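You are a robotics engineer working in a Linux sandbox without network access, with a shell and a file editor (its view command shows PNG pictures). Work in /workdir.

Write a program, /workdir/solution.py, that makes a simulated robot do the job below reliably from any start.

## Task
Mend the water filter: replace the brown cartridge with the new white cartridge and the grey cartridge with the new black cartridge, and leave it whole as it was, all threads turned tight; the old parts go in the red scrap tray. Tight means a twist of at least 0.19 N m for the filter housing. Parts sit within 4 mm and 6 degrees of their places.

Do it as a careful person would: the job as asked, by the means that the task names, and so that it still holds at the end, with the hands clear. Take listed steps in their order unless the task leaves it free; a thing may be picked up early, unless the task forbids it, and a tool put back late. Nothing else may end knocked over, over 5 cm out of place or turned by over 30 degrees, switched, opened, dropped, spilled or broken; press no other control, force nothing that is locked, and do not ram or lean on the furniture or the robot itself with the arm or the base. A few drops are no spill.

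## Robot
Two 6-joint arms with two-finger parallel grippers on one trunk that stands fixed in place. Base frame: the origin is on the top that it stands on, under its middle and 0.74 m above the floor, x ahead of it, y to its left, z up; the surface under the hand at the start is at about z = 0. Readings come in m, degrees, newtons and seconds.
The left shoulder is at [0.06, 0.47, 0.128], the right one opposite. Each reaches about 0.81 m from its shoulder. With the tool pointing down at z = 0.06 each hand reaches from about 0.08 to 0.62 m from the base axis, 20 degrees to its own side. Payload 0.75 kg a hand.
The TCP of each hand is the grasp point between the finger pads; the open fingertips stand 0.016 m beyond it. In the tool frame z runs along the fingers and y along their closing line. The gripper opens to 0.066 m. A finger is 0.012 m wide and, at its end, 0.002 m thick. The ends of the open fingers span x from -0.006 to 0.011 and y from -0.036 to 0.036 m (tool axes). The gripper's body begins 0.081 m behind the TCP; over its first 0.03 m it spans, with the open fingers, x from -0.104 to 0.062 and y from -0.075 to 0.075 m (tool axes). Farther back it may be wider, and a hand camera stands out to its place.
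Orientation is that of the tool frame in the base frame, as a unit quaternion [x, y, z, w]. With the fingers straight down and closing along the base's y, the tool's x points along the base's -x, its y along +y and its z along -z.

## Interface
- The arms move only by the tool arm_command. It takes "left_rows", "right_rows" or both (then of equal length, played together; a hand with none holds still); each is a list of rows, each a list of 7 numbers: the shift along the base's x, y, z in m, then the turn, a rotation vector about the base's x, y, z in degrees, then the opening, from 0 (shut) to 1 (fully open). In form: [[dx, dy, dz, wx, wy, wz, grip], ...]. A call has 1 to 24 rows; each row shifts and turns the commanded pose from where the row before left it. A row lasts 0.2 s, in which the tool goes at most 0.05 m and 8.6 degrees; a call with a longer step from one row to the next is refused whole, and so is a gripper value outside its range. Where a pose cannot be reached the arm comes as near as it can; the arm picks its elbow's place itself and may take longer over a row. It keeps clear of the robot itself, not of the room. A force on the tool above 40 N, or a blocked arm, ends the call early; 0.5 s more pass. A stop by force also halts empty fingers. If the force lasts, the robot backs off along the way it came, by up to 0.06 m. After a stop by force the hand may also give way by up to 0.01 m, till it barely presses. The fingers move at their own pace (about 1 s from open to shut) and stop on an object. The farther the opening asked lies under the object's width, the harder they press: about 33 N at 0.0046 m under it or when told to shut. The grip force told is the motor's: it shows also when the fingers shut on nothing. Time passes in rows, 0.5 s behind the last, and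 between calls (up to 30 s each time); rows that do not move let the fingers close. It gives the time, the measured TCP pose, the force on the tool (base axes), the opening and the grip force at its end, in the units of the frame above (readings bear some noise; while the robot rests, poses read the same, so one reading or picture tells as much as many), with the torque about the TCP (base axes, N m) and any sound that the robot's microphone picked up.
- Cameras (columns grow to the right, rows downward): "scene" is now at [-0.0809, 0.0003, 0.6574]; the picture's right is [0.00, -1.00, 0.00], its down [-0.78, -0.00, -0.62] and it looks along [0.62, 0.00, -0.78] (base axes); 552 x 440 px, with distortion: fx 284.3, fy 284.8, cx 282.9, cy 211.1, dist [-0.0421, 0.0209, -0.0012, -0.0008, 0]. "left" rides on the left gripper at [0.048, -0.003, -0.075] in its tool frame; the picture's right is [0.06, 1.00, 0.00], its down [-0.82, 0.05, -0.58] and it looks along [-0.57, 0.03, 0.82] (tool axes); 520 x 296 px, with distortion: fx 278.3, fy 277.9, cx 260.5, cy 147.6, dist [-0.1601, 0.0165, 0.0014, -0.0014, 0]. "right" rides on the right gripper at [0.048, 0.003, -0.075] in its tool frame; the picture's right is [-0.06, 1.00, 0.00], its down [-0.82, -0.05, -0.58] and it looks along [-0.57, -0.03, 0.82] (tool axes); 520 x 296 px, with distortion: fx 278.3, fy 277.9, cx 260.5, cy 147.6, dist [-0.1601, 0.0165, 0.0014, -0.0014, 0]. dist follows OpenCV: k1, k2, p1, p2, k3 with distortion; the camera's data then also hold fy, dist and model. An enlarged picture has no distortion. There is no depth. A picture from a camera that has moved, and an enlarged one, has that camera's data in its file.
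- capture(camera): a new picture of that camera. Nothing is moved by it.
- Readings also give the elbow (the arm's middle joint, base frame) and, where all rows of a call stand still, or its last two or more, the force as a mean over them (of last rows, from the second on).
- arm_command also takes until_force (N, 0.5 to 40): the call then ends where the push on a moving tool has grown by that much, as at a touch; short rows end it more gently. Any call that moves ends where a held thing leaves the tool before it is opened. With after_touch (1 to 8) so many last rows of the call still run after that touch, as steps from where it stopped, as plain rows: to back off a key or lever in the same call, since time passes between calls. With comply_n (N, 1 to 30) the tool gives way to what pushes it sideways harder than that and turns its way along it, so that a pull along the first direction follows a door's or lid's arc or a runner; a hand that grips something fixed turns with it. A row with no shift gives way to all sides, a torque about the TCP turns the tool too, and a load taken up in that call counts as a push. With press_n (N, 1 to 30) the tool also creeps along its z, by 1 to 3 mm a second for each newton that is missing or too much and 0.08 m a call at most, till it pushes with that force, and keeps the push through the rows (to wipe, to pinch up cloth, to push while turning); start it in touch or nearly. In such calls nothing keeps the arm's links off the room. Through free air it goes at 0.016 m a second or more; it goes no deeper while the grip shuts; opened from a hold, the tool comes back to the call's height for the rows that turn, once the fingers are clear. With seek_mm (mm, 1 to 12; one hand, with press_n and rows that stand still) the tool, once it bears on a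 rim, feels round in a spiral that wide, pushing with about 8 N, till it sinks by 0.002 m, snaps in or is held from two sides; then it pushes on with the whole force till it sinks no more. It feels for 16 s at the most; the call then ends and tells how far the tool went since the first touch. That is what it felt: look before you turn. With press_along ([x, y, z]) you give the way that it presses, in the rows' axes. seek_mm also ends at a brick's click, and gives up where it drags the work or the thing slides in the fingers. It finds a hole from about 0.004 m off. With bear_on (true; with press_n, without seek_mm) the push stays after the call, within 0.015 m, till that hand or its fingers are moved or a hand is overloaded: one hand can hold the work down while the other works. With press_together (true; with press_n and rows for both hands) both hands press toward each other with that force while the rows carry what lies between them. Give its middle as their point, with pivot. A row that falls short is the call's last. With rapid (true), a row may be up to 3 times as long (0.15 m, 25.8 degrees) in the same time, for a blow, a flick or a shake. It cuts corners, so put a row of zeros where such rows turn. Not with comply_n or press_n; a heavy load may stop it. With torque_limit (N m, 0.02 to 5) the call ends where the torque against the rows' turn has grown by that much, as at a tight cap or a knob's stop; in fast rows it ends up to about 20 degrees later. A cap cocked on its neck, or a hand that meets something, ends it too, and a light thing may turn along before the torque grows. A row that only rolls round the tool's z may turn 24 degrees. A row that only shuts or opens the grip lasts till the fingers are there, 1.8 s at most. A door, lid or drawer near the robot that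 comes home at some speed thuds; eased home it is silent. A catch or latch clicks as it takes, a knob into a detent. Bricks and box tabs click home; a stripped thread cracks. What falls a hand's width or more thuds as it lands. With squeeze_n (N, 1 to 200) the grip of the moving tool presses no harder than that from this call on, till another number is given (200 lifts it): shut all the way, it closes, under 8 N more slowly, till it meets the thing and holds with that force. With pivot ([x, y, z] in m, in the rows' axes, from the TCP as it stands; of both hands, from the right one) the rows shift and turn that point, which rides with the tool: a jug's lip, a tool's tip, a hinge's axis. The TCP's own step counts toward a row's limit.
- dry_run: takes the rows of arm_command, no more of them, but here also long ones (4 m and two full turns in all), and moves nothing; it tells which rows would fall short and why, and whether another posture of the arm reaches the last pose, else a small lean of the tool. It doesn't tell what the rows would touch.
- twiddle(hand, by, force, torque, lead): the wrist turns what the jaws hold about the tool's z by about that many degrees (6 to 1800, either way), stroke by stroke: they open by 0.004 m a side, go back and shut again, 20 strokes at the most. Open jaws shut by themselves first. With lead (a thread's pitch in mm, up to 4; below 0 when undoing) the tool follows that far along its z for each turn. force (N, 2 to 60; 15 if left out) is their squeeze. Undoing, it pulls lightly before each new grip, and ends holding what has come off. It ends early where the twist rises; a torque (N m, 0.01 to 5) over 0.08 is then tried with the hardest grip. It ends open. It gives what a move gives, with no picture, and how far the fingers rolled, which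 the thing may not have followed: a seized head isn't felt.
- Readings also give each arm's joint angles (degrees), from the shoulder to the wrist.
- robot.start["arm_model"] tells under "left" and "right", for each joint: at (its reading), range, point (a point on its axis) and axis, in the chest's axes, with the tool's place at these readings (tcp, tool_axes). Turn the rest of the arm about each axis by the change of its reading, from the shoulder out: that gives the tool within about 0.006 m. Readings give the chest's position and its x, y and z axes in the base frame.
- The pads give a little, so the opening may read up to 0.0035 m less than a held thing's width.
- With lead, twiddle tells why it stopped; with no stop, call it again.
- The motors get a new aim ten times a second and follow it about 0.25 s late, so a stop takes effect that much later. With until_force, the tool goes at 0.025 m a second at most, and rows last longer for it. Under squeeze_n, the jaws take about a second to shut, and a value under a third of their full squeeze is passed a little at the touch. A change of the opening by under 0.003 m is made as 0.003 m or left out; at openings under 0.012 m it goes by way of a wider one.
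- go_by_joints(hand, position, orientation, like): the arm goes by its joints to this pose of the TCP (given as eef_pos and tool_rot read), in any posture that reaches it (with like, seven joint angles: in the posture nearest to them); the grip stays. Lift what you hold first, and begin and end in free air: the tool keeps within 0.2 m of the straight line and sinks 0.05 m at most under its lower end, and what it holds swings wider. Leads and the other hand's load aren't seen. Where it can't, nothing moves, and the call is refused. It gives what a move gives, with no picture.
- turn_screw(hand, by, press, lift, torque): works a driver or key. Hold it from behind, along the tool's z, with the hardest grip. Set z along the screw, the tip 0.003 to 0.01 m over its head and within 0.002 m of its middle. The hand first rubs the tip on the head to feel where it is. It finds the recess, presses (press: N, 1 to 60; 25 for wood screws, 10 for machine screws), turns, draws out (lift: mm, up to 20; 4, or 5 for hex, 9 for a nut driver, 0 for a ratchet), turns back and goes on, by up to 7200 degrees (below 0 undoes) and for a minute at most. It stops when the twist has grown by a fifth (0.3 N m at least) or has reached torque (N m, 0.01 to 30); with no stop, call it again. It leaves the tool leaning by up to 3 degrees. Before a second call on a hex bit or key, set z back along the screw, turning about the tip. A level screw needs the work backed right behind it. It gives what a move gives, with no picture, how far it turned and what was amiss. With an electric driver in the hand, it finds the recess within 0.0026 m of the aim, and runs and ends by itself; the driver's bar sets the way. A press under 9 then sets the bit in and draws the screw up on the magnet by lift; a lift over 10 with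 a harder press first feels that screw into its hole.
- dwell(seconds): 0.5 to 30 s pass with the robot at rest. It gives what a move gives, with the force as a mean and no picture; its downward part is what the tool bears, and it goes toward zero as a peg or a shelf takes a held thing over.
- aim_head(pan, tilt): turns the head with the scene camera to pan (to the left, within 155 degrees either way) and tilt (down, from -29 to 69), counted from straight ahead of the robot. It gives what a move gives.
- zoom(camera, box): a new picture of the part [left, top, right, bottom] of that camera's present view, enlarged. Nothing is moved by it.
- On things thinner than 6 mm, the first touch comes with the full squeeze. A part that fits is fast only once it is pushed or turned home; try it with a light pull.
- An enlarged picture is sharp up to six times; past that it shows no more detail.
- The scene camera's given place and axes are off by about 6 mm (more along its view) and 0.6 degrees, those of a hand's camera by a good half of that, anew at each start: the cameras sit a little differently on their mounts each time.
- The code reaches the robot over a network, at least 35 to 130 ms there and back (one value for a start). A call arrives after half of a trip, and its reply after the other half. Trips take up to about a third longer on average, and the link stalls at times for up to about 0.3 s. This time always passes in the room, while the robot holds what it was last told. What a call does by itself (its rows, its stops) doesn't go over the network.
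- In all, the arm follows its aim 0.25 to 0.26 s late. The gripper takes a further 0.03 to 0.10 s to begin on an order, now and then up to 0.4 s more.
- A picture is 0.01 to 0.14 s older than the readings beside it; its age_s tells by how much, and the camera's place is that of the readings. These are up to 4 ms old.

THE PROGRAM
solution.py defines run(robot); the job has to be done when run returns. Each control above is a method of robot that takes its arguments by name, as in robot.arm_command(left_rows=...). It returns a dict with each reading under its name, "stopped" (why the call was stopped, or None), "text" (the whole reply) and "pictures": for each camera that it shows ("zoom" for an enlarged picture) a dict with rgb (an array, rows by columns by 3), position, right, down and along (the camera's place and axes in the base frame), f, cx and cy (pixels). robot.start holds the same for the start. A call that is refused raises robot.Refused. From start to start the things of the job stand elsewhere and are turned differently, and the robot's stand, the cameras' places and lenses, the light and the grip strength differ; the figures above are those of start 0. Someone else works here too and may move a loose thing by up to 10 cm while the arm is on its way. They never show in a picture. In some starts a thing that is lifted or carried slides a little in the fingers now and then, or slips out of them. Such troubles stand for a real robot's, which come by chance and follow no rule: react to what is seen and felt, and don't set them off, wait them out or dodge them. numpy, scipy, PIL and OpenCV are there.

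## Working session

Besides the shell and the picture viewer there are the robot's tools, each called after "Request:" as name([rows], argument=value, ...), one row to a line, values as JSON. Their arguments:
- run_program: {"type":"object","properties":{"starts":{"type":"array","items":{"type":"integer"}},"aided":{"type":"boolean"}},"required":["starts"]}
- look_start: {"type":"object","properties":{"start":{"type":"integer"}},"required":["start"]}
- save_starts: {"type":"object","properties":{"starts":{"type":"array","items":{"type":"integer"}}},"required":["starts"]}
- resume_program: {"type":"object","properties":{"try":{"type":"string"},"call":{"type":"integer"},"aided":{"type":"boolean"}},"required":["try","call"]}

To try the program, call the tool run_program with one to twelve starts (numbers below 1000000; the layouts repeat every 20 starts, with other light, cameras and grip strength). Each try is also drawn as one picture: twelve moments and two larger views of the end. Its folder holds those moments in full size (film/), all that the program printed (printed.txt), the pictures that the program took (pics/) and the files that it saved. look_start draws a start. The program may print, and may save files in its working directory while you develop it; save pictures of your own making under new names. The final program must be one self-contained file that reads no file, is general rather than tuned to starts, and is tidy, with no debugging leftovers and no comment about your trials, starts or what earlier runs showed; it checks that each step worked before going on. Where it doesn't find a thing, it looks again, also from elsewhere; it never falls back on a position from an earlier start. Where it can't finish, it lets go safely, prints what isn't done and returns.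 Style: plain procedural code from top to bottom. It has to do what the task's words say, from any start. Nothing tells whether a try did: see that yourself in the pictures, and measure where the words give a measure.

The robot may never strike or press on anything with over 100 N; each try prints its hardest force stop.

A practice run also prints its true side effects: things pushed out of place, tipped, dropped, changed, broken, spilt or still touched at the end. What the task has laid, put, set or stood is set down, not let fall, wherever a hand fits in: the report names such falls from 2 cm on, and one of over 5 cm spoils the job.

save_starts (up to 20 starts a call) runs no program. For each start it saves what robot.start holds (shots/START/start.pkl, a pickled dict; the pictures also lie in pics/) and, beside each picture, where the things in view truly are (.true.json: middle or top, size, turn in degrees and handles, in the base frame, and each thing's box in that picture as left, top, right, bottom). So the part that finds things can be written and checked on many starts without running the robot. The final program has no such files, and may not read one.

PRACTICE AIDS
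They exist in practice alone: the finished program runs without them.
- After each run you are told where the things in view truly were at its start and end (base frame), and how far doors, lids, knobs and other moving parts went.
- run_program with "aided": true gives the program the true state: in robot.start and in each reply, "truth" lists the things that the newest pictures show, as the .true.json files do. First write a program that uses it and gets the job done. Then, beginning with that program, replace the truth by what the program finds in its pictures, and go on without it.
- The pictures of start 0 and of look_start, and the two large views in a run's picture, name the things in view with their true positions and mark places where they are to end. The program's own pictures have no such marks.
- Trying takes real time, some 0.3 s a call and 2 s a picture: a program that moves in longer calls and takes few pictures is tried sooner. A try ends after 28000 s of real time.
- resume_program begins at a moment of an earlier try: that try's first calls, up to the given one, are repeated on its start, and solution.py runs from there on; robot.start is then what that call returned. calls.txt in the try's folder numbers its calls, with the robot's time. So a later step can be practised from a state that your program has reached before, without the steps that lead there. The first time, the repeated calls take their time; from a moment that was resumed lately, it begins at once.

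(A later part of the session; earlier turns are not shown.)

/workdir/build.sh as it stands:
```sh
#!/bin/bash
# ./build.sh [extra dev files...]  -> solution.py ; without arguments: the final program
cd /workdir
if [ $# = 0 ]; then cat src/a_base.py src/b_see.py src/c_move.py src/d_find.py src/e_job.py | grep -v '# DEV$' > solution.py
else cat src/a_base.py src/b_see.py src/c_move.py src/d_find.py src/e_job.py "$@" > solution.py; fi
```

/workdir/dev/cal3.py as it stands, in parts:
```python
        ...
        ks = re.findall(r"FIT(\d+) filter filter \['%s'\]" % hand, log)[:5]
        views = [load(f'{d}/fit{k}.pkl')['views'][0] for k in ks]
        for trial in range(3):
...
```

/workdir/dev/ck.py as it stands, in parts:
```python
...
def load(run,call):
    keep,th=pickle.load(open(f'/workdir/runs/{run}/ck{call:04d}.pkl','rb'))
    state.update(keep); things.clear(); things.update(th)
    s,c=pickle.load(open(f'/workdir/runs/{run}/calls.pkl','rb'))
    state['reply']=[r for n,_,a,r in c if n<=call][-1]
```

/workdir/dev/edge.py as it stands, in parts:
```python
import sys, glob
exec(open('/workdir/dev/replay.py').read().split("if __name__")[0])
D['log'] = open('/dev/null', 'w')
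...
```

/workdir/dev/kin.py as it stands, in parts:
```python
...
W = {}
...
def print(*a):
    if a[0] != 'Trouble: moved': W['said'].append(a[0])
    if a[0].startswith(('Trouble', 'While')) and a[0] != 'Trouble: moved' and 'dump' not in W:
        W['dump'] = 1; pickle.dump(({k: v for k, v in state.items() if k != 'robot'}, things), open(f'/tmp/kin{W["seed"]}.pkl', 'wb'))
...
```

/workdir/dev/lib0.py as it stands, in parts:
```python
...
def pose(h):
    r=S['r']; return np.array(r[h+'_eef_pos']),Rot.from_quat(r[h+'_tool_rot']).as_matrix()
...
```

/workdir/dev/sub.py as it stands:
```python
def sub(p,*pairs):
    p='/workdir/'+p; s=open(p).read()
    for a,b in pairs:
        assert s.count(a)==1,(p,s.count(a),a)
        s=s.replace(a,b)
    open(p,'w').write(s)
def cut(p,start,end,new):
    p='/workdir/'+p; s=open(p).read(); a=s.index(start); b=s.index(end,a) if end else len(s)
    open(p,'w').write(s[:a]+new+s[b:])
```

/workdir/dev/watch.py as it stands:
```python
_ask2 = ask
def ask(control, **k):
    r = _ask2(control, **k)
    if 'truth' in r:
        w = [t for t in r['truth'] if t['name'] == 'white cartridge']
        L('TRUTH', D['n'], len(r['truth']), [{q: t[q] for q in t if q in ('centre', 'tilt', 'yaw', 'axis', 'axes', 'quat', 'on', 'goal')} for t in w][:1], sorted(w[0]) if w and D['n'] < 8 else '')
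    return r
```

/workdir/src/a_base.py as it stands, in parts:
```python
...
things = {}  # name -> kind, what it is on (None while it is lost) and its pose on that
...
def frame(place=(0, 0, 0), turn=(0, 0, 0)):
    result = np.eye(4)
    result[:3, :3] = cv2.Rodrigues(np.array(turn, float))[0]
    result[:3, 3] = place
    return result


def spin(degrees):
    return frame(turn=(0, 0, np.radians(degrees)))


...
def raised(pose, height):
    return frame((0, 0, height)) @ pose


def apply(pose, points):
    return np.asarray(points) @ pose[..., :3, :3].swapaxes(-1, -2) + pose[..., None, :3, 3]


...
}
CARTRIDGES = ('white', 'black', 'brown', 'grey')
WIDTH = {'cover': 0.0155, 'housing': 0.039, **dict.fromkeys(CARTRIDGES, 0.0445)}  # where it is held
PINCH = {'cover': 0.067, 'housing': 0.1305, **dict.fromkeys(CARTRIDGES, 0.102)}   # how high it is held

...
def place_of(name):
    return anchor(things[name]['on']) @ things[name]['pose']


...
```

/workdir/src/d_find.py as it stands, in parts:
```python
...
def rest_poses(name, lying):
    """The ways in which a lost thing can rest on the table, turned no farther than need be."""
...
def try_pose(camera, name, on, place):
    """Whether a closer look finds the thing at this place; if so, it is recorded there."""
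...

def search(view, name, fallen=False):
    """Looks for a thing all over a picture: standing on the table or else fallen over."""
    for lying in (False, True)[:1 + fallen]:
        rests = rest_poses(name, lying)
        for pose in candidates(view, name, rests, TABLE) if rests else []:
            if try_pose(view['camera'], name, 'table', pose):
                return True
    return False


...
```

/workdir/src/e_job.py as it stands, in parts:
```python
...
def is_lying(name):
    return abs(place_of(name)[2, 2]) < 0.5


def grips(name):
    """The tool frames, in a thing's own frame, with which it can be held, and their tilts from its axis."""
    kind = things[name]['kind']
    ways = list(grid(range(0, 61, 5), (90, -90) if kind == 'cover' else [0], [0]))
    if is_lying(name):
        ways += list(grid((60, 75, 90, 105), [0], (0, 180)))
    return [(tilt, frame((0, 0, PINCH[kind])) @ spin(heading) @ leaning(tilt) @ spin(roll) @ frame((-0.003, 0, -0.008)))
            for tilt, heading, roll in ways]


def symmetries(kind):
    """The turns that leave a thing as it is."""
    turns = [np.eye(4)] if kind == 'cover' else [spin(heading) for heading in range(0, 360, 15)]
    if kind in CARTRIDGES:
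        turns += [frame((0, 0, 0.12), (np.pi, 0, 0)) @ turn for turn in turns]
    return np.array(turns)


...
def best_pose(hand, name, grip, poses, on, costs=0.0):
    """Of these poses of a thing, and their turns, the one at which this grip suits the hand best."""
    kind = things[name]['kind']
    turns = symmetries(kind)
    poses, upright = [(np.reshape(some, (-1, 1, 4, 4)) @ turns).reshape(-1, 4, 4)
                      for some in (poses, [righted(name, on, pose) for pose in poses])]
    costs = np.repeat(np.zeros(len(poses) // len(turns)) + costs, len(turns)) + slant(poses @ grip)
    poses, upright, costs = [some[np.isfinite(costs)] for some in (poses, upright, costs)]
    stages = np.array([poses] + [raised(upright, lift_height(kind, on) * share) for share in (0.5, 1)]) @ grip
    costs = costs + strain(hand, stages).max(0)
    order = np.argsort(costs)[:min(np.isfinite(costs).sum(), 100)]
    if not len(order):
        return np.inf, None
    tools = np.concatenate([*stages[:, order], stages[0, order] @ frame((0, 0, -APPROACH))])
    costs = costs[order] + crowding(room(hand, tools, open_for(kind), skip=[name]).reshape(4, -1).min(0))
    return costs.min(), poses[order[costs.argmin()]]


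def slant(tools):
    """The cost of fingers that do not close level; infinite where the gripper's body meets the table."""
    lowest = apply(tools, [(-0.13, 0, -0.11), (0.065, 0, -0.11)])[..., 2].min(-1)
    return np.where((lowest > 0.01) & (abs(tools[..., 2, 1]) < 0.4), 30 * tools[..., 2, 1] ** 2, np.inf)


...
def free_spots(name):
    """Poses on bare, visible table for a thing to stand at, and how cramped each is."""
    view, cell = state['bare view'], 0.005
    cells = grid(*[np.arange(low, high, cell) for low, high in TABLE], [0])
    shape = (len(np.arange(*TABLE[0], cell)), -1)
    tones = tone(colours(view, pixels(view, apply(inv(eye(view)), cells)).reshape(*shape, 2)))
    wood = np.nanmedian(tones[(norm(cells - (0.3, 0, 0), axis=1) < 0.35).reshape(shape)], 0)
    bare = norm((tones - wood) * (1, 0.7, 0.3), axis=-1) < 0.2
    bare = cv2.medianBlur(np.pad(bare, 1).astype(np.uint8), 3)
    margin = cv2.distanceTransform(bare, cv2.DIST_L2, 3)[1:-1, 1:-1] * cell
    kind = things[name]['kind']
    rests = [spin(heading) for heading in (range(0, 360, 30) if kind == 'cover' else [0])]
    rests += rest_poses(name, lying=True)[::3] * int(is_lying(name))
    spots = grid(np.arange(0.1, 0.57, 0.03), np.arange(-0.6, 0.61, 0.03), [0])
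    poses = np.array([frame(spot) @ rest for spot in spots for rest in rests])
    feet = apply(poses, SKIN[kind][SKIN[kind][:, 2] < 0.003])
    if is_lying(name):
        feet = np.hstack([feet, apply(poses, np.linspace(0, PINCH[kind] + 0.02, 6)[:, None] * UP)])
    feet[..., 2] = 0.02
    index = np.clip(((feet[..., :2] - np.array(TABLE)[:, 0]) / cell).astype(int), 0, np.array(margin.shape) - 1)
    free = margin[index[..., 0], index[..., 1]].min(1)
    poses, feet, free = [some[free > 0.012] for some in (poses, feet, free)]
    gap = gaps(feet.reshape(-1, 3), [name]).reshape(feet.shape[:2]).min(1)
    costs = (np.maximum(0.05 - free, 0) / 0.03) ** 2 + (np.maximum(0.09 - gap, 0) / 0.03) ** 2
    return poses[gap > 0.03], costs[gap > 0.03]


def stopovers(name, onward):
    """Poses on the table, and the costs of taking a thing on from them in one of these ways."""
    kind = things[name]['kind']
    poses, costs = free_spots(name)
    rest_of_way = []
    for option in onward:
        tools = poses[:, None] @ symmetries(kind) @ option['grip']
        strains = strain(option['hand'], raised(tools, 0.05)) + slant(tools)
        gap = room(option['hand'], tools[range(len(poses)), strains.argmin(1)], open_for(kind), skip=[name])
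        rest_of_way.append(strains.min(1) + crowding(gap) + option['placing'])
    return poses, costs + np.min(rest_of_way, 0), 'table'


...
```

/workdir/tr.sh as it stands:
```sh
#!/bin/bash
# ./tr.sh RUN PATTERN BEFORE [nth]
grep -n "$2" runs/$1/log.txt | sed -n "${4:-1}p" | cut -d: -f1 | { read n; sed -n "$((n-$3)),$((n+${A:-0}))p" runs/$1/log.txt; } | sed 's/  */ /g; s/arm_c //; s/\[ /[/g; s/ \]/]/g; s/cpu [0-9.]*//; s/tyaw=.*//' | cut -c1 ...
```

Request:
run_program(starts=[117], aided=true)

```text
start 117: the program ran to its end; ended at 1489 s after 1054 calls; force stops 0; side effects: none; picture: runs/041_start117/film.png
truly, at the start (base frame, m): white cartridge middle [0.128, 0.043, 0.06], turned 37.0 degrees; black cartridge middle [0.423, 0.144, 0.06], turned 30.0 degrees; filter housing middle [0.38, -0.04, 0.115], turned -90.0 degrees; filter housing middle [0.38, -0.18, 0.115], turned -90.0 degrees; white filter cover middle [0.38, -0.11, 0.176], turned -90.0 degrees; brown cartridge middle [0.38, -0.04, 0.096], turned -90.0 degrees; grey cartridge middle [0.38, -0.18, 0.096], turned -90.0 degrees; red scrap tray top [0.32, -0.42, 0.004], turned -90.0 degrees; red scrap tray middle [0.32, -0.42, 0.02], turned -90.0 degrees
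truly, at the end (base frame, m): white cartridge middle [0.379, -0.04, 0.096], turned 11.0 degrees; black cartridge middle [0.379, -0.18, 0.096], turned -120.0 degrees; filter housing middle [0.38, -0.04, 0.115], turned -84.0 degrees; filter housing middle [0.38, -0.18, 0.115], turned 4.0 degrees; white filter cover middle [0.379, -0.111, 0.176], turned -91.0 degrees; brown cartridge middle [0.32, -0.466, 0.064], turned -173.0 degrees; grey cartridge middle [0.318, -0.378, 0.064], turned -151.0 degrees; red scrap tray top [0.32, -0.42, 0.004], turned -90.0 degrees; red scrap tray middle [0.32, -0.42, 0.02], turned -90.0 degrees
The filter is mended.
calls 1054 clock 1486.2 cpu 204
```

```bash
cd /workdir && cat > solution.py <<'E'
def run(robot):
    for r in (robot.start, robot.capture(camera='scene')):
        truth = r.get('truth')
        print(r.get('clock'), r.get('right_eef_pos'), r.get('right_tool_rot'), None if truth is None else len(truth), [t for t in truth or [] if t['name'] == 'white cartridge'])
E
awk '$2>690 && $2<830 && $4!="arm_command" {printf "%s:%s:%s ", $1, $2, $4}' runs/040_start117/calls.txt
```

```text
449:693.5:capture 450:693.6:zoom 452:698.4:dwell 459:709.5:capture 460:711.8:capture 461:711.9:zoom 462:712.3:zoom 463:712.8:zoom 464:713.2:zoom 465:713.7:zoom 466:714.6:zoom 467:715.0:zoom 468:715.4:zoom 469:715.8:zoom 470:716.2:zoom 471:725.5:zoom 476:735.3:capture 479:738.0:capture 496:753.6:capture 497:753.7:zoom 503:768.0:capture 504:768.1:zoom 508:771.5:capture 509:771.6:zoom 513:775.0:capture 514:775.2:zoom 525:784.3:capture 526:784.4:zoom 538:801.9:capture 539:803.8:zoom 540:804.3:capture 545:814.2:capture 547:815.9:capture 558:826.4:capture 559:826.5:zoom 
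```

Request:
resume_program(try="040_start117", call=452, aided=true)

```text
start 117: the program ran to its end; ended at 698 s after 1 calls; force stops 0; side effects: none; picture: runs/042_start117/film.png
truly, at the start (base frame, m): white cartridge middle [0.128, 0.043, 0.06], turned 37.0 degrees; black cartridge middle [0.423, 0.144, 0.06], turned 30.0 degrees; filter housing middle [0.38, -0.04, 0.115], turned -90.0 degrees; filter housing middle [0.38, -0.18, 0.115], turned -90.0 degrees; white filter cover middle [0.38, -0.11, 0.176], turned -90.0 degrees; brown cartridge middle [0.38, -0.04, 0.096], turned -90.0 degrees; grey cartridge middle [0.38, -0.18, 0.096], turned -90.0 degrees; red scrap tray top [0.32, -0.42, 0.004], turned -90.0 degrees; red scrap tray middle [0.32, -0.42, 0.02], turned -90.0 degrees
truly, at the end (base frame, m): white cartridge middle [0.215, -0.015, 0.022], turned 75.0 degrees; black cartridge middle [0.423, 0.144, 0.06], turned 30.0 degrees; filter housing middle [0.547, -0.424, 0.067], turned -104.0 degrees; filter housing middle [0.514, -0.602, 0.067], turned -150.0 degrees; white filter cover middle [0.101, -0.184, 0.036], turned -150.0 degrees; brown cartridge middle [0.319, -0.465, 0.064], turned -165.0 degrees; grey cartridge middle [0.38, -0.18, 0.096], turned -90.0 degrees; red scrap tray top [0.32, -0.42, 0.004], turned -90.0 degrees
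698.4 [0.1346, 0.0453, 0.195] [0.743, -0.66, -0.058, -0.097] 8 [{'name': 'white cartridge', 'centre': [0.215, -0.015, 0.022], 'size': [0.046, 0.044, 0.12], 'yaw': 75.0, 'tilt': 90, 'foot_top_z': [-0.009, 0.053]}]
None None None 8 [{'name': 'white cartridge', 'centre': [0.215, -0.015, 0.022], 'size': [0.046, 0.044, 0.12], 'yaw': 75.0, 'tilt': 90, 'foot_top_z': [-0.009, 0.053]}]
```

Request:
resume_program(try="040_start117", call=508, aided=true)

```text
start 117: the program ran to its end; ended at 772 s after 1 calls; force stops 0; side effects: wf sediment is still touched; picture: runs/043_start117/film.png
truly, at the start (base frame, m): white cartridge middle [0.128, 0.043, 0.06], turned 37.0 degrees; black cartridge middle [0.423, 0.144, 0.06], turned 30.0 degrees; filter housing middle [0.38, -0.04, 0.115], turned -90.0 degrees; filter housing middle [0.38, -0.18, 0.115], turned -90.0 degrees; white filter cover middle [0.38, -0.11, 0.176], turned -90.0 degrees; brown cartridge middle [0.38, -0.04, 0.096], turned -90.0 degrees; grey cartridge middle [0.38, -0.18, 0.096], turned -90.0 degrees; red scrap tray top [0.32, -0.42, 0.004], turned -90.0 degrees; red scrap tray middle [0.32, -0.42, 0.02], turned -90.0 degrees
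truly, at the end (base frame, m): white cartridge middle [0.38, -0.039, 0.138], turned -141.0 degrees; black cartridge middle [0.423, 0.144, 0.06], turned 30.0 degrees; filter housing middle [0.547, -0.424, 0.067], turned -104.0 degrees; filter housing middle [0.514, -0.602, 0.067], turned -150.0 degrees; white filter cover middle [0.101, -0.184, 0.036], turned -150.0 degrees; brown cartridge middle [0.319, -0.465, 0.064], turned -165.0 degrees; grey cartridge middle [0.38, -0.18, 0.096], turned -90.0 degrees; leaflet middle [0.641, 0.212, 0.133], turned -87.0 degrees; red scrap tray middle [0.32, -0.42, 0.02], turned -90.0 degrees
771.5 [0.3713, -0.0239, 0.1889] [0.766, -0.097, 0.633, 0.055] 10 [{'name': 'white cartridge', 'centre': [0.38, -0.039, 0.138], 'size': [0.046, 0.044, 0.12], 'yaw': -141.0, 'tilt': 179, 'foot_top_z': [0.077, 0.198]}]
None None None 9 [{'name': 'white cartridge', 'centre': [0.38, -0.039, 0.138], 'size': [0.046, 0.044, 0.12], 'yaw': -141.0, 'tilt': 179, 'foot_top_z': [0.077, 0.198]}]
```

Request:
resume_program(try="040_start117", call=538, aided=true)

```text
start 117: the program ran to its end; ended at 802 s after 1 calls; force stops 0; side effects: none; picture: runs/044_start117/film.png
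truly, at the start (base frame, m): white cartridge middle [0.128, 0.043, 0.06], turned 37.0 degrees; black cartridge middle [0.423, 0.144, 0.06], turned 30.0 degrees; filter housing middle [0.38, -0.04, 0.115], turned -90.0 degrees; filter housing middle [0.38, -0.18, 0.115], turned -90.0 degrees; white filter cover middle [0.38, -0.11, 0.176], turned -90.0 degrees; brown cartridge middle [0.38, -0.04, 0.096], turned -90.0 degrees; grey cartridge middle [0.38, -0.18, 0.096], turned -90.0 degrees; red scrap tray top [0.32, -0.42, 0.004], turned -90.0 degrees; red scrap tray middle [0.32, -0.42, 0.02], turned -90.0 degrees
truly, at the end (base frame, m): white cartridge middle [0.38, -0.039, 0.096], turned -141.0 degrees; black cartridge middle [0.423, 0.144, 0.06], turned 30.0 degrees; filter housing middle [0.547, -0.424, 0.067], turned -104.0 degrees; filter housing middle [0.514, -0.602, 0.067], turned -150.0 degrees; white filter cover middle [0.101, -0.184, 0.036], turned -150.0 degrees; brown cartridge middle [0.319, -0.465, 0.064], turned -165.0 degrees; grey cartridge middle [0.38, -0.18, 0.096], turned -90.0 degrees; red scrap tray top [0.32, -0.42, 0.004], turned -90.0 degrees; red scrap tray middle [0.32, -0.42, 0.02], turned -90.0 degrees
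801.9 [0.2754, -0.5068, 0.3313] [0.034, 0.999, -0.035, -0.016] 9 [{'name': 'white cartridge', 'centre': [0.38, -0.039, 0.096], 'size': [0.046, 0.044, 0.12], 'yaw': -141.0, 'tilt': 180, 'foot_top_z': [0.036, 0.156]}]
None None None 9 [{'name': 'white cartridge', 'centre': [0.38, -0.039, 0.096], 'size': [0.046, 0.044, 0.12], 'yaw': -141.0, 'tilt': 180, 'foot_top_z': [0.036, 0.156]}]
```

```bash
cd /workdir && cp snap/solution040.py solution.py; for f in runs/040_start117/pics/47[69]_*.json runs/040_start117/pics/449_*.json; do python3 -c "
import json,sys; d=json.load(open('$f')); print('$f'[-16:], d['position'], d['along'])"; done; cat kin.sh; ls dev; cat dev/kin.py
```

```text
#!/bin/bash
# ./kin.sh FIRST COUNT PMOVE PFALL
cd /workdir; rm -rf /tmp/ksrc; cp -r src /tmp/ksrc
python3 dev/kin.py /tmp/ksrc $1 $2 $3 $4 > /tmp/k0.txt & python3 dev/kin.py /tmp/ksrc $(($1+$2)) $2 $3 $4 > /tmp/k1.txt; wait
cat /tmp/k0.txt /tmp/k1.txt | sed 's/calls [0-9]* rows [0-9]*//; s/rt .*\] put/put/' | grep -v "OK  cpu [0-9]*  gap 0.0[1-9][0-9] put 1[0-3] $" | cut -c1-400; cat /tmp/k0.txt /tmp/k1.txt | wc -l
aimtrack.py
cal.py
cal2.py
cal3.py
ck.py
dims.py
dims2.py
e1.py
e2.py
e3.py
e4.py
e5.py
e6.py
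e7.py
e8.py
e9.py
edge.py
errs.py
errstat.py
exp_press.py
exp_unscrew.py
fing.py
fing2.py
fit0.py
fit1.py
fric.py
joints.py
kdbg.py
kin.py
lib0.py
lie.py
rbench.py
replay.py
resume.py
seq.py
stiff2.py
stop1.py
sub.py
t0.py
t_settle.py
tail.py
watch.py
# kinematic dry run of the whole job: python3 dev/kin.py SRC FIRST COUNT [p_move p_fall]
import sys, os, pickle, json, time, traceback
os.environ['OMP_NUM_THREADS'] = os.environ['OPENBLAS_NUM_THREADS'] = '1'
import numpy as np, cv2
cv2.setNumThreads(1)
os.chdir('/workdir'); SRC = sys.argv[1]
exec(compile(''.join(open(f'{SRC}/{n}.py').read() for n in ('a_base', 'b_see', 'c_move', 'd_find', 'e_job')), 'sol', 'exec'), globals())
np.set_printoptions(precision=3, suppress=True, linewidth=200)
JOINT_LAG = JOINT_LAG * 0
P_MOVE, P_FALL = [float(x) for x in (sys.argv[4:6] or (0.15, 0.05))]
W = {}
SNAP = pickle.load(open('runs/036_start71/fit293.pkl', 'rb')); VIEW = SNAP['views'][0]
BLACK = cv2.imdecode(VIEW['rgb'], 1).max(-1) < 75; BLACK[:260] = False
def put_tool(hand, T):
    state['reply'][hand + '_eef_pos'] = T[:3, 3].copy(); state['reply'][hand + '_tool_rot'] = Rotation.from_matrix(T[:3, :3]).as_quat()
def true_joints(hand, T):
    p, a = joints(hand, T); w = p[3] - p[0]
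    sg = lambda ax, u, v: np.degrees(np.arctan2(np.cross(u, v) @ ax, u @ v))
    return np.array([np.degrees(np.arctan2(w[1], w[0])), norm(w), sg(a[3], a[1], a[4]), angle(a[3], a[5]), sg(a[5], a[4], T[:3, 1]), norm(w[:2])])
def ask(control, **k):
    r = state['reply']; r['stopped'] = None; r['text'] = ''
    if control == 'go_by_joints': put_tool(k['hand'], HOME[k['hand']]); W['notes'].append('unwind')
    for hand in HANDS:
        rows = k.get(hand + '_rows', [])
        Ts = []
        for row in rows:
            T = reading(hand); N = about(T[:3, 3], np.radians(row[3:6]), np.array(row[:3])) @ T
            a, b = true_joints(hand, T), true_joints(hand, N); W['rows'] += 1
            if abs(b[0]) > 175 or b[1] > 0.605 or b[3] > 126 or abs(b[4]) > 175 or abs(b - a)[[0, 2, 4]].max() > 60 or b[5] < 0.04:
                r['text'] = 'out of reach'; W['notes'].append(f'reach {b}'); break
            put_tool(hand, N); Ts.append(N)
        if Ts and W.get('travelling'):
            name = load_of(hand); load = apply(things[name]['pose'], SKIN[things[name]['kind']]) if name else None
            g = room(hand, np.array(Ts), r[hand + '_opening'], load).min(); W['gap'] = min(W['gap'], g)
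        if rows:
            W['calls'] += 1; name = load_of(hand)
            r[hand + '_opening'] = rows[-1][6] * 0.066 if rows[-1][6] > 0 else W['width']
    return r
def take(camera):
    v = dict(VIEW, arms=arms_now()); im = np.full((440, 552, 3), (200, 200, 180), np.uint8); back = inv(v['told'])
    def fill(pts, c): cv2.fillConvexPoly(im, cv2.convexHull(np.round(pixels(v, apply(back, pts))).astype(np.int32)), c)
    if camera == 'scene':
        fill(grid(np.linspace(-0.11, 0.75, 9), W['filter'][1] - 0.04 + np.linspace(-0.62, 0.62, 9), [0]), (170, 125, 70))
        for n, t in things.items():
            if t['on'] and t['on'] not in HANDS and n != 'robot':
                for part in SHAPES[t['kind']]:
                    pts = apply(place_of(n), part['corners']); fill(pts * (1, 1, 0.6 if pts[:, 2].max() > 0.5 else 1), (30, 30, 200))
    im[BLACK] = 20
    v['rgb'] = im.astype(np.float32); state['views'][camera] = v; return v
def enlarge(*a): return None
def fit(views, name, *a, **k): return 'gone' if W.get('gone') == name else 'seen'
def survey(): take('scene'); return []
def look_in_seat(name): pass
def locate(name):
    if not things[name]['on']: note(name, 'table', things[name]['pose']); W['gone'] = None
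def displace(name, lying):
    P, kind = place_of(name), things[name]['kind']
    for _ in range(200):
        a = RNG.uniform(0, 2 * np.pi); d = RNG.uniform(0.05, 0.1) * np.array([np.cos(a), np.sin(a), 0])
        Q = frame(d) @ P
        if lying:
            R = frame((-0.06, 0, 0.022), (0, np.pi / 2, 0)) if kind in CARTRIDGES else frame((-0.067, 0, 0.0405), (0, np.pi / 2 + 0.094, 0))
            Q = frame(Q[:3, 3] * (1, 1, 0)) @ spin(RNG.uniform(0, 360)) @ R
        pts = apply(Q, SKIN[kind])
        if gaps(pts, [name]).min() > 0.012 and pts[:, 0].min() > -0.105 and abs(pts[:, 1] - W['filter'][1] + 0.04).max() < 0.62 and pts[:, 0].max() < 0.72:
            note(name, 'table', Q); W['notes'].append(f"{'fell' if lying else 'moved'} {name} {Q[:2, 3]}"); return True
_settle, _travel, _approach = settle, travel, approach
_route = route
def route(hand, goal):
    t0 = time.process_time()
    try: way = _route(hand, goal)
    finally: W.setdefault('rt', []).append(time.process_time() - t0)
    if len(way[0]) == 6: W.setdefault('len', []).append((len(way), sum(norm((a - b) * LEVERS) for a, b in zip(way, way[1:])) / (0.01 + norm((way[0] - way[-1]) * LEVERS))))
    return way
def travel(hand, *a, **k):
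    W['travelling'] = True
    state['last goal'] = (hand, a[0])
    try: return _travel(hand, *a, **k)
    finally: W['travelling'] = False
def approach(hand, name, grip):
    W['width'] = WIDTH[things[name]['kind']]
    if things[name]['on'] == 'table' and name not in W['hit'] and things[name]['pose'][2, 3] < 0.002:
        u = RNG.uniform()
        if u < P_MOVE + P_FALL * (name != 'cover'):
            travel(hand, drawn_back(hand, place_of(name) @ grip, 0.065))
            if displace(name, u > P_MOVE):
                W['hit'].add(name); lose(name); raise Trouble('moved')
    _approach(hand, name, grip)
_put = put
def put(*a): W['put'] = W.get('put', 0) + 1; return _put(*a)
def inspect(hand, name): pass
def comes_up(hand, name, n): return True
def lower(hand, pose): settle(hand, pose); state['heard'] += 'snap'; return 0.0
def bear(hand, n, until=None): pass
def thread_height(name): things[name]['on'] = 'socket'; return things[name]['pose'][2, 3]
def unscrew(name):
    hand, grip, sweep = reach_for_knob(name, 1); stroke(hand, name, grip, sweep); set_fingers(hand, 0.066); back_off(hand); on_neck(name, HOUSING_LOOSE)
def tighten(name):
    hand, grip, sweep = reach_for_knob(name, -1); stroke(hand, name, grip, sweep); set_fingers(hand, 0.066); on_neck(name, HOUSING_TIGHT); things[name]['on'] = 'filter'; back_off(hand); go_home(hand); return True
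def look_from(hand, tool): travel(hand, tool, 0.02)
def find_fingers(hand): pass
def find_filter():
    state['errors'][FILTER] = W['filter']
    for n in ('filter', 'cover', 'left housing', 'right housing'): things[n]['on'] = 'filter'
def look_round():
    for n, P in W['loose'].items():
        if not things[n]['on']: note(n, 'table', P)
def tell_cartridges_apart():
    for (old, new), side, y in zip([('brown cartridge', 'white cartridge'), ('grey cartridge', 'black cartridge')], HANDS, SOCKETS):
        state['seat'][old] = state['seat'][new] = frame((0, y, CARTRIDGE_SEAT)); state['under'][side + ' housing'] = new
        things[old].update(on='socket', pose=state['seat'][old])
_print = print
def print(*a):
    if a[0] != 'Trouble: moved': W['said'].append(a[0])
    if a[0].startswith(('Trouble', 'While')) and a[0] != 'Trouble: moved' and 'dump' not in W:
        W['dump'] = 1; pickle.dump(({k: v for k, v in state.items() if k != 'robot'}, things), open(f'/tmp/kin{W["seed"]}.pkl', 'wb'))
class Robot: pass
def trial(seed):
    global RNG
    RNG = np.random.default_rng(seed); k = seed % 20
    ts = {t['name']: t for t in json.load(open(f'shots/{k}/pics/000_scene.true.json'))['things'] if 'centre' in t}
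    robot = Robot(); robot.start = pickle.load(open(f'shots/{k}/start.pkl', 'rb')); state.clear(); things.clear(); W.clear()
    c = ts['white filter cover']['centre']
    at = lambda n, yaw=0: frame((*ts[n]['centre'][:2], 0)) @ spin(yaw)
    W.update(seed=seed, filter=(c[0], c[1], 0), notes=[], said=[], hit=set(), gap=1, rows=0, calls=0, width=0.04,
             loose={'tray': frame((c[0] - 0.06, c[1] - 0.31, 0)), 'leaflet': at('leaflet', ts['leaflet']['yaw'] + 90) if 'leaflet' in ts else frame((0.6, c[1] + 0.3, 0))})
    for n in ('white cartridge', 'black cartridge'): W['loose'][n] = at(n) if n in ts else frame((0.2, c[1] + 0.3, 0))
    t0 = time.process_time()
    try: run(robot)
    except Exception: W['said'].append(traceback.format_exc()[-700:])
    ok = W['said'][-1] == 'The filter is mended.'
    _print(seed, 'OK ' if ok else 'FAIL', 'cpu %.0f calls %d rows %d gap %.3f' % (time.process_time() - t0, W['calls'], W['rows'], W['gap']), 'rt %.0f/%.0f' % (sum(W['rt']), max(W['rt'])), np.max(W['len'], 0), 'put', W.get('put'), '' if len(W['said']) == 1 else ([x[:60] if 'Traceb' not in x and 'File' not in x else x for x in dict.fromkeys(W['said'])][:3], len(W['said']), W['notes'][:6]), flush=True)
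if __name__ == '__main__':
    for seed in range(int(sys.argv[2]), int(sys.argv[2]) + int(sys.argv[3])): trial(seed)Traceback (most recent call last):
  File "<string>", line 2, in <module>
    import json,sys; d=json.load(open('runs/040_start117/pics/47[69]_*.json')); print('runs/040_start117/pics/47[69]_*.json'[-16:], d['position'], d['along'])
                                 ~~~~^^^^^^^^^^^^^^^^^^^^^^^^^^^^^^^^^^^^^^^^
FileNotFoundError: [Errno 2] No such file or directory: 'runs/040_start117/pics/47[69]_*.json'
Traceback (most recent call last):
  File "<string>", line 2, in <module>
    import json,sys; d=json.load(open('runs/040_start117/pics/449_*.json')); print('runs/040_start117/pics/449_*.json'[-16:], d['position'], d['along'])
                                 ~~~~^^^^^^^^^^^^^^^^^^^^^^^^^^^^^^^^^^^^^
FileNotFoundError: [Errno 2] No such file or directory: 'runs/040_start117/pics/449_*.json'
```

```bash
cd /workdir && ls runs/040_start117/pics | grep png | awk -F_ '$1>440 && $1<530' | tr '\n' ' '; python3 - <<'E'
import glob, json, cv2, numpy as np
fs = sorted(f for f in glob.glob('runs/040_start117/pics/*.png') if 446 < int(f.split('/')[-1].split('_')[0]) < 512)
ims = []
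for f in fs:
    d = json.load(open(f[:-4] + '.json')); im = cv2.resize(cv2.imread(f), (400, 300))
    cv2.putText(im, f.split('/')[-1] + ' %s' % np.round(d['position'], 2), (3, 16), 0, 0.5, (0, 0, 255), 1); ims.append(im)
ims = ims[-12:]; ims += [ims[0] * 0] * (-len(ims) % 4)
cv2.imwrite('pics/z.png', np.vstack([np.hstack(ims[i:i + 4]) for i in range(0, len(ims), 4)]))
E
```

```text
445_scene.png 446_right.png 447_zoom.png 469_scene.png 470_scene.png 474_right.png 477_right.png 490_right.png 491_zoom.png 501_scene.png 502_scene.png 503_zoom.png 504_zoom.png 505_zoom.png 506_zoom.png 507_zoom.png 508_zoom.png 509_zoom.png 510_zoom.png 511_zoom.png 512_zoom.png 513_zoom.png 518_right.png 521_right.png 
```

View /workdir/pics/z.png

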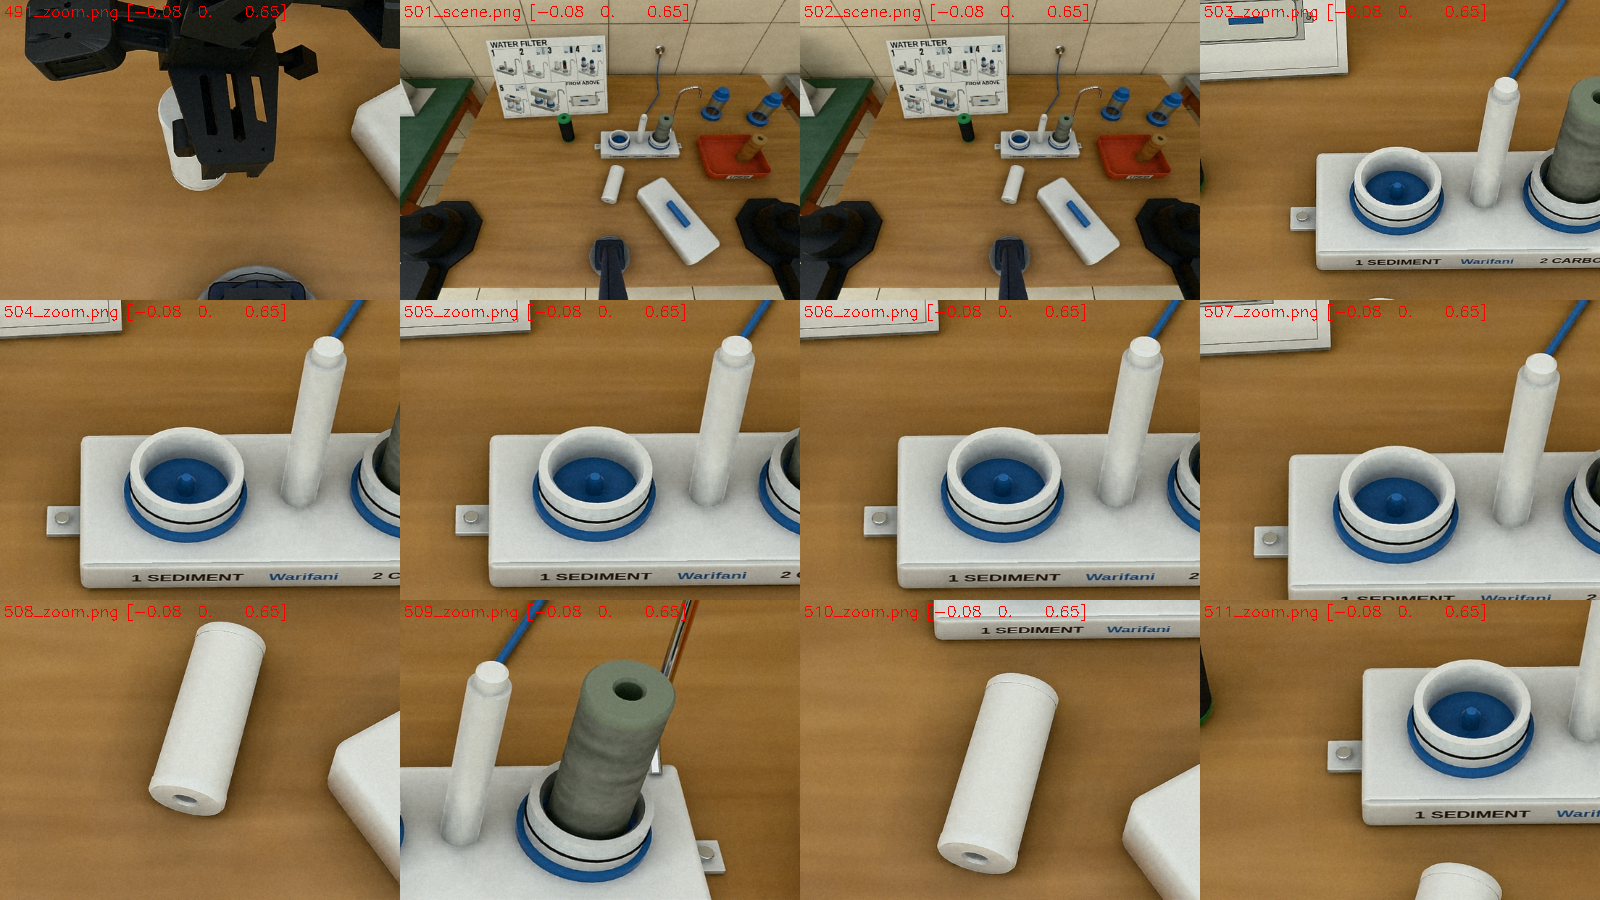

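```bash
cd /workdir && for f in runs/040_start117/pics/5{18,21}_right.json runs/040_start117/pics/53[0-9]_right.json; do python3 -c "
import json,numpy as np; d=json.load(open('$f')); p,r,dn,a=[np.array(d[k]) for k in ('position','right','down','along')]
R=np.column_stack([r,dn,a]); C=np.array([[-0.06,1,0],[-0.82,-0.05,-0.58],[-0.57,-0.03,0.82]]).T; T=R@np.linalg.inv(C); print('$f'[-14:], 'tcp', (p-T@[0.048,0.003,-0.075]).round(3), 'z', T[:,2].round(2))"; done
python3 - <<'E'
exec(open('/workdir/dev/sub.py').read())
sub('src/a_base.py', ("CARTRIDGES = ('white', 'black', 'brown', 'grey')\n",
   "CARTRIDGES = ('white', 'black', 'brown', 'grey')\nUPENDED = frame((0, 0, 0.12), (np.pi, 0, 0))  # swaps the two ends of a cartridge\n"))
sub('src/d_find.py',
 ("def search(view, name, fallen=False):", '''def as_fallen(name, pose):
    """Tells the like ends of a lying cartridge apart: the top has fallen away from where it was."""
    if things[name]['kind'] not in CARTRIDGES:
        return pose
    before = things[name]['pose']
    away = apply(pose - before, [(0, 0, 0.06)])[0] + 0.2 * before[:3, 2]
    return pose @ UPENDED if pose[:2, 2] @ away[:2] < 0 else pose


def search(view, name, fallen=False):'''),
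 ("try_pose(view['camera'], name, 'table', pose):", "try_pose(view['camera'], name, 'table', as_fallen(name, pose)):"))
sub('src/e_job.py',
 ('''    """The turns that leave a thing as it is."""''', '''    """The turns that leave a thing looking as it does, and their costs: a new part is kept the same way up."""'''),
 ("[frame((0, 0, 0.12), (np.pi, 0, 0)) @ turn for turn in turns]\n    return np.array(turns)",
  "[UPENDED @ turn for turn in turns]\n    return np.array(turns), np.array([100.0 * (turn[2, 2] < 0 and kind in ('white', 'black')) for turn in turns])"),
 ("    turns = symmetries(kind)\n", "    turns, turning = symmetries(kind)\n"),
 ("np.repeat(np.zeros(len(poses) // len(turns)) + costs, len(turns)) + slant", "np.add.outer(np.zeros(len(poses) // len(turns)) + costs, turning).ravel() + slant"),
 ("    rests += rest_poses(name, lying=True)[::3] * int(is_lying(name))\n",
  "    if is_lying(name):\n        rests += [spin(heading) @ rest_poses(name, lying=True)[0] for heading in range(0, 360, 30)]\n"),
 ("    rest_of_way = []\n", "    turns, turning = symmetries(kind)\n    rest_of_way = []\n"),
 ("poses[:, None] @ symmetries(kind) @ option['grip']", "poses[:, None] @ turns @ option['grip']"),
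 ("raised(tools, 0.05)) + slant(tools)\n", "raised(tools, 0.05)) + slant(tools) + turning\n"))
E
grep -n "symmetries\|rest_poses" src/*.py | cut -c1-160
```

```text
518_right.json tcp [0.167 0.003 0.091] z [ 0.34 -0.09 -0.93]
521_right.json tcp [ 0.176 -0.004  0.054] z [ 0.33 -0.1  -0.93]
539_right.json tcp [ 0.184 -0.008  0.074] z [ 0.34 -0.1  -0.93]
src/d_find.py:7:def rest_poses(name, lying):
src/d_find.py:73:        rests = rest_poses(name, lying)
src/e_job.py:20:def symmetries(kind):
src/e_job.py:46:    turns, turning = symmetries(kind)
src/e_job.py:84:        rests += [spin(heading) @ rest_poses(name, lying=True)[0] for heading in range(0, 360, 30)]
src/e_job.py:103:    turns, turning = symmetries(kind)
```

```bash
cd /workdir && python3 - <<'E'
exec(open('/workdir/dev/sub.py').read())
sub('src/e_job.py', ("[spin(heading) @ rest_poses(name, lying=True)[0] for heading in range(0, 360, 30)]", "[spin(heading) @ rest for rest in rest_poses(name, lying=True)[:1] for heading in range(0, 360, 30)]"))
sub('dev/kin.py', ("P_FALL * (name != 'cover'):", "P_FALL * (name != 'cover' and not (os.environ.get('CART') and 'housing' in name)):"),
 ("def inspect(hand, name): pass", """_pick, _carry = pick, carry
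def pick(hand, name, pose, grip):
    if pose[:3, 2] @ place_of(name)[:3, 2] < 0 and things[name]['kind'] in ('white', 'black'): W['said'].append('FLIP pick ' + name + str(place_of(name)[:2, 3]) + str(place_of(name)[:2, 2]))
    return _pick(hand, name, pose, grip)
def carry(hand, name, *a):
    goal, on = _carry(hand, name, *a)
    if goal[2, 2] < -0.5 and things[name]['kind'] in ('white', 'black'): W['said'].append('FLIP put ' + name)
    return goal, on
def inspect(hand, name): pass"""))
E
awk 'length > 120' src/*.py; CART=1 timeout 570 ./kin.sh 1000 10 0 1
```

```text
1002 OK  cpu 36  gap 0.005 put 11 
1005 OK  cpu 38  gap 0.016 put 11 (['FLIP pick white cartridge[0.519 0.052][-0.644 -0.765]', 'The filter is mended.'], 2, ['fell white cartridge [0.519 0.052]', 'fell black cartridge [0.398 0.267]'])
1007 OK  cpu 39  gap 0.013 put 12 (['FLIP pick white cartridge[ 0.117 -0.045][0.329 0.944]', 'The filter is mended.'], 2, ['fell white cartridge [ 0.117 -0.045]', 'fell black cartridge [0.218 0.07 ]'])
1011 OK  cpu 36  gap 0.016 put 11 (['Trouble: the left hand finds no clear way', 'The filter is mended.'], 2, ['fell white cartridge [0.386 0.299]', 'fell black cartridge [0.165 0.053]'])
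1013 OK  cpu 34  gap 0.016 put 11 (['FLIP pick black cartridge[0.365 0.132][ 0.498 -0.867]', 'The filter is mended.'], 2, ['fell white cartridge [0.45  0.144]', 'fell black cartridge [0.365 0.132]'])
20
```

```bash
cd /workdir && cat mkresume.py; ls runs/041_start117 | grep ck | tr '\n' ' '; grep -n "^STEP\|< inspect.*white" runs/041_start117/log.txt | cut -c1-150 | sed -n 5,9p; grep -l "left the tool" runs/03*/log.txt | while read f; do grep -B40 -m1 "left the tool" $f | grep -q "> carry .*\(white\|black\)\|> pick .*\(white\|black\)" && echo $f; done
```

```text
# python3 mkresume.py RUN CKCALL STEP [CALL [extra code]] -> dev/resume.py
import sys,base64,zlib
run,ck,step=sys.argv[1],int(sys.argv[2]),int(sys.argv[3])
call=int(sys.argv[4]) if len(sys.argv)>4 else ck
extra=sys.argv[5] if len(sys.argv)>5 else 'pass'
b=base64.b64encode(zlib.compress(open(f'/workdir/runs/{run}/ck{ck:04d}.pkl','rb').read())).decode()
open('/workdir/dev/resume.py','w').write(f'''
def begin(robot):
    keep, th = _pk.loads(_zl.decompress(_b64.b64decode("{b}")))
    state.update(keep); things.update(th); state.update(robot=robot, views={{}}); D['n'] = {call} + 0
    ask('dwell', seconds=0.5)
    if {call} != {ck}: state['aim'] = {{h: reading(h) for h in HANDS}}
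    {extra}
    STEPS[:{step}] = []
''')
ck0000.pkl ck0047.pkl ck0141.pkl ck0270.pkl ck0380.pkl ck0434.pkl ck0488.pkl ck0533.pkl ck0648.pkl ck0844.pkl ck0981.pkl ck1052.pkl ck1053.pkl 1196:STEP [4] bring ('brown cartridge', 'tray') (call 380)
1372:STEP [5] bring ('white cartridge', 'seat') (call 434)
1541:STEP [6] bring ('grey cartridge', 'tray') (call 488)
1699:STEP [7] bring ('black cartridge', 'seat') (call 533)
2041:STEP [8] put_housing_on ('left housing',) (call 648)
runs/034_start57/log.txt
runs/037_start77/log.txt
```

```bash
cd /workdir && python3 mkresume.py 041_start117 434 5 452 "state['grip']['right'] = 0.0; state['lag'] = dict.fromkeys(HANDS, np.zeros(6)); things['white cartridge'].update(on='right', pose=inv(anchor('right')) @ raised(place_of('white cartridge'), 0.06) ); recover(); L('lost at', things['white cartridge']['pose'][:3, 3]); STEPS[7:] = []" && ./build.sh dev/tail.py dev/resume.py dev/watch.py; A=22 W=150 ./tr.sh 037_start77 "left the tool" 1 | grep -v "^ *#"; grep -n "FIT.*white cartridge" runs/037_start77/log.txt | tail -32 | awk '{$1=$1};1' | cut -c1-130 | head -14
```

```text
 > travel right 0.003 (call 566)
 ! travel TROUBLE stopped in row 1 (right hand): the held thing left the tool; the commanded pose is now the measured one
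 ! carry TROUBLE stopped in row 1 (right hand): the held thing left the tool; the commanded pose is now the measured one
 ! put TROUBLE stopped in row 1 (right hand): the held thing left the tool; the commanded pose is now the measured one
! bring TROUBLE stopped in row 1 (right hand): the held thing left the tool; the commanded pose is now the measured one
> recover (call 567)
 > go_home right (call 571)
 > travel right 0.02 (call 571)
 < travel  
 < go_home  
 > go_home left (call 574)
 < go_home  
< recover  True
> bring white cartridge seat (call 574)
 > survey (call 574)
 FIT207 cover table ['scene'] -> seen m/v/w 119/124/124 sur 0 c=[0.1015 -0.1819 0.036] tilt=0.0 yaw=-59.9 
1128: FIT199 white cartridge table ['right'] -> seen m/v/w 115/116/152 sur 0 c=[0.1256 0.0389 0.06 ] tilt=0.0 cpu 0.3
1133: FIT200 white cartridge table ['right'] -> seen m/v/w 119/125/157 sur 5 c=[0.1257 0.0398 0.06 ] tilt=0.0 cpu 0.2
1150: FIT201 white cartridge right ['right', 'sceneZ'] -> gone m/v/w 44/162/326 sur 0 c=[0.1265 0.0401 0.11 ] tilt=0.3 cpu 0.7
1151: FIT202 white cartridge right ['right', 'sceneZ'] -> gone m/v/w 36/165/317 sur 0 c=[0.1275 0.028 0.1114] tilt=14.7 cpu 0.7
1152: FIT203 white cartridge right ['right', 'sceneZ'] -> gone m/v/w 17/248/329 sur 0 c=[0.1255 0.0521 0.1117] tilt=15.3 cpu 0.7
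1153: FIT204 white cartridge right ['right', 'sceneZ'] -> gone m/v/w 24/153/311 sur 0 c=[0.1285 0.0168 0.1159] tilt=29.7 cpu 0.7
1154: FIT205 white cartridge right ['right', 'sceneZ'] -> gone m/v/w 12/227/332 sur 0 c=[0.1246 0.0633 0.1166] tilt=30.3 cpu 0.7
1155: FIT206 white cartridge right ['right', 'sceneZ'] -> gone m/v/w 44/162/326 sur 0 c=[0.1265 0.0401 0.11 ] tilt=0.3 cpu 0.7
1192: FIT214 white cartridge socket ['sceneZ'] -> gone m/v/w 8/90/90 sur 0 c=[ 0.3594 -0.0406 0.1001] tilt=18.0 cpu 0.4
1193: FIT215 white cartridge socket ['sceneZ'] -> gone m/v/w 11/82/82 sur 0 c=[ 0.3601 -0.0454 0.1001] tilt=18.0 cpu 0.3
1194: FIT216 white cartridge socket ['sceneZ'] -> gone m/v/w 8/90/90 sur 0 c=[ 0.3601 -0.0358 0.1001] tilt=18.0 cpu 0.3
1195: FIT217 white cartridge socket ['sceneZ'] -> gone m/v/w 0/99/99 sur 0 c=[ 0.378 -0.0405 0.096 ] tilt=0.0 cpu 0.3
1197: FIT218 white cartridge table ['sceneZ'] -> gone m/v/w 41/161/161 sur 0 c=[ 0.173 -0.021 0.06 ] tilt=0.0 cpu 0.3
1198: FIT219 white cartridge table ['sceneZ'] -> hidden m/v/w 2/7/17 sur 0 c=[0.077 0.705 0.06 ] tilt=0.0 cpu 0.2
```

Request:
resume_program(try="040_start117", call=452, aided=true)

```text
start 117: the program ran to its end; ended at 870 s after 142 calls; force stops 0; side effects: none; picture: runs/045_start117/film.png
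truly, at the start (base frame, m): white cartridge middle [0.128, 0.043, 0.06], turned 37.0 degrees; black cartridge middle [0.423, 0.144, 0.06], turned 30.0 degrees; filter housing middle [0.38, -0.04, 0.115], turned -90.0 degrees; filter housing middle [0.38, -0.18, 0.115], turned -90.0 degrees; white filter cover middle [0.38, -0.11, 0.176], turned -90.0 degrees; brown cartridge middle [0.38, -0.04, 0.096], turned -90.0 degrees; grey cartridge middle [0.38, -0.18, 0.096], turned -90.0 degrees; red scrap tray top [0.32, -0.42, 0.004], turned -90.0 degrees; red scrap tray middle [0.32, -0.42, 0.02], turned -90.0 degrees
truly, at the end (base frame, m): white cartridge middle [0.38, -0.039, 0.096], turned 116.0 degrees; black cartridge middle [0.423, 0.144, 0.06], turned 30.0 degrees; filter housing middle [0.547, -0.424, 0.067], turned -104.0 degrees; filter housing middle [0.514, -0.602, 0.067], turned -150.0 degrees; white filter cover middle [0.101, -0.184, 0.036], turned -150.0 degrees; brown cartridge middle [0.319, -0.465, 0.064], turned -165.0 degrees; grey cartridge middle [0.321, -0.376, 0.064], turned 166.0 degrees; red scrap tray top [0.32, -0.42, 0.004], turned -90.0 degrees; red scrap tray middle [0.32, -0.42, 0.02], turned -90.0 degrees
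The filter is mended.
calls 594 clock 869.4 cpu 45
```

```bash
cd /workdir && grep -n "lost at\|< plan\|TROUBLE" runs/045_start117/log.txt | cut -c1-170; grep "TRUTH" runs/045_start117/log.txt | grep -o "'tilt': [0-9]*" | uniq -c | tr '\n' ' '; echo; cat > dev/fall.py <<'E'
import sys, re
exec(open('/workdir/dev/replay.py').read().split("if __name__")[0])
for d in ('runs/037_start77', 'runs/034_start57'):
    log = open(d + '/log.txt').read(); i = log.index('left the tool')
    name = re.findall(r'> pick \w+ (\w+ cartridge)', log[:i])[-1]
    held = re.findall(r'FIT(\d+) %s (?:left|right)' % name, log[:i])[-1]
    load(f'{d}/fit{held}.pkl'); before = place_of(name)
    k = re.search(r"FIT(\d+) %s table \['(?:left|right)'\]" % name, log[i:]).group(1)
    load(f'{d}/fit{k}.pkl'); used = place_of(name)
    things[name].update(on=None, pose=before)
    print(d, name, 'dropped from', before[:3, 3], 'foot as used', used[:3, 3], 'axis', used[:3, 2], 'rule keeps it:', np.allclose(as_fallen(name, used), used))
E
python3 dev/fall.py
```

```text
23:lost at [0.1286 0.0438 0.0599]
71:  < plan cpu 0.5 [{'hand': 'right', 'tilt': 75.0, 'picking': 8.35, 'placing': 6.62, 'both': 14.97}, False] c=[ 0.2146 -0.0153  0.022 ] tilt=90.0 ERR=[-0.4 -0.3  0. ] t
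275:  < plan cpu 1.3 [{'hand': 'right', 'tilt': 0.0, 'picking': 0.98, 'placing': 0.18, 'both': 1.16}, False] c=[ 0.3807 -0.1783  0.096 ] tilt=0.0 ERR=[0.7 1.7 0. ] ttilt=
     38 'tilt': 90       1 'tilt': 89       8 'tilt': 90       8 'tilt': 3      19 'tilt': 1      68 'tilt': 0 
runs/037_start77 white cartridge dropped from [0.1263 0.0404 0.05  ] foot as used [ 0.2741 -0.0292  0.022 ] axis [-0.9971  0.0763 -0.    ] rule keeps it: False
runs/034_start57 white cartridge dropped from [0.1257 0.0397 0.0486] foot as used [ 0.0643 -0.0065  0.022 ] axis [0.999  0.0438 0.    ] rule keeps it: False
```

```bash
cd /workdir && for r in 037_start77 034_start57; do n=$(grep -n -m1 "left the tool" runs/$r/log.txt | cut -d: -f1); tail -n +$n runs/$r/log.txt | grep -m4 "> pick\|> seat\|> set_down\|> release" | awk '{$1=$1};1'; done; cat > solution.py <<'E'
def run(robot):
    truth = robot.capture(camera='scene').get('truth')
    print(len(truth), [(t['centre'], t['tilt']) for t in truth if t['name'] == 'white cartridge'])
E
```

```text
> pick right white cartridge (call 587)
> seat right white cartridge (call 613)
> release right white cartridge socket (call 639)
> pick right grey cartridge (call 655)
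> pick left white cartridge (call 495)
> seat left white cartridge (call 525)
> release left white cartridge socket (call 555)
> pick right grey cartridge (call 565)
```

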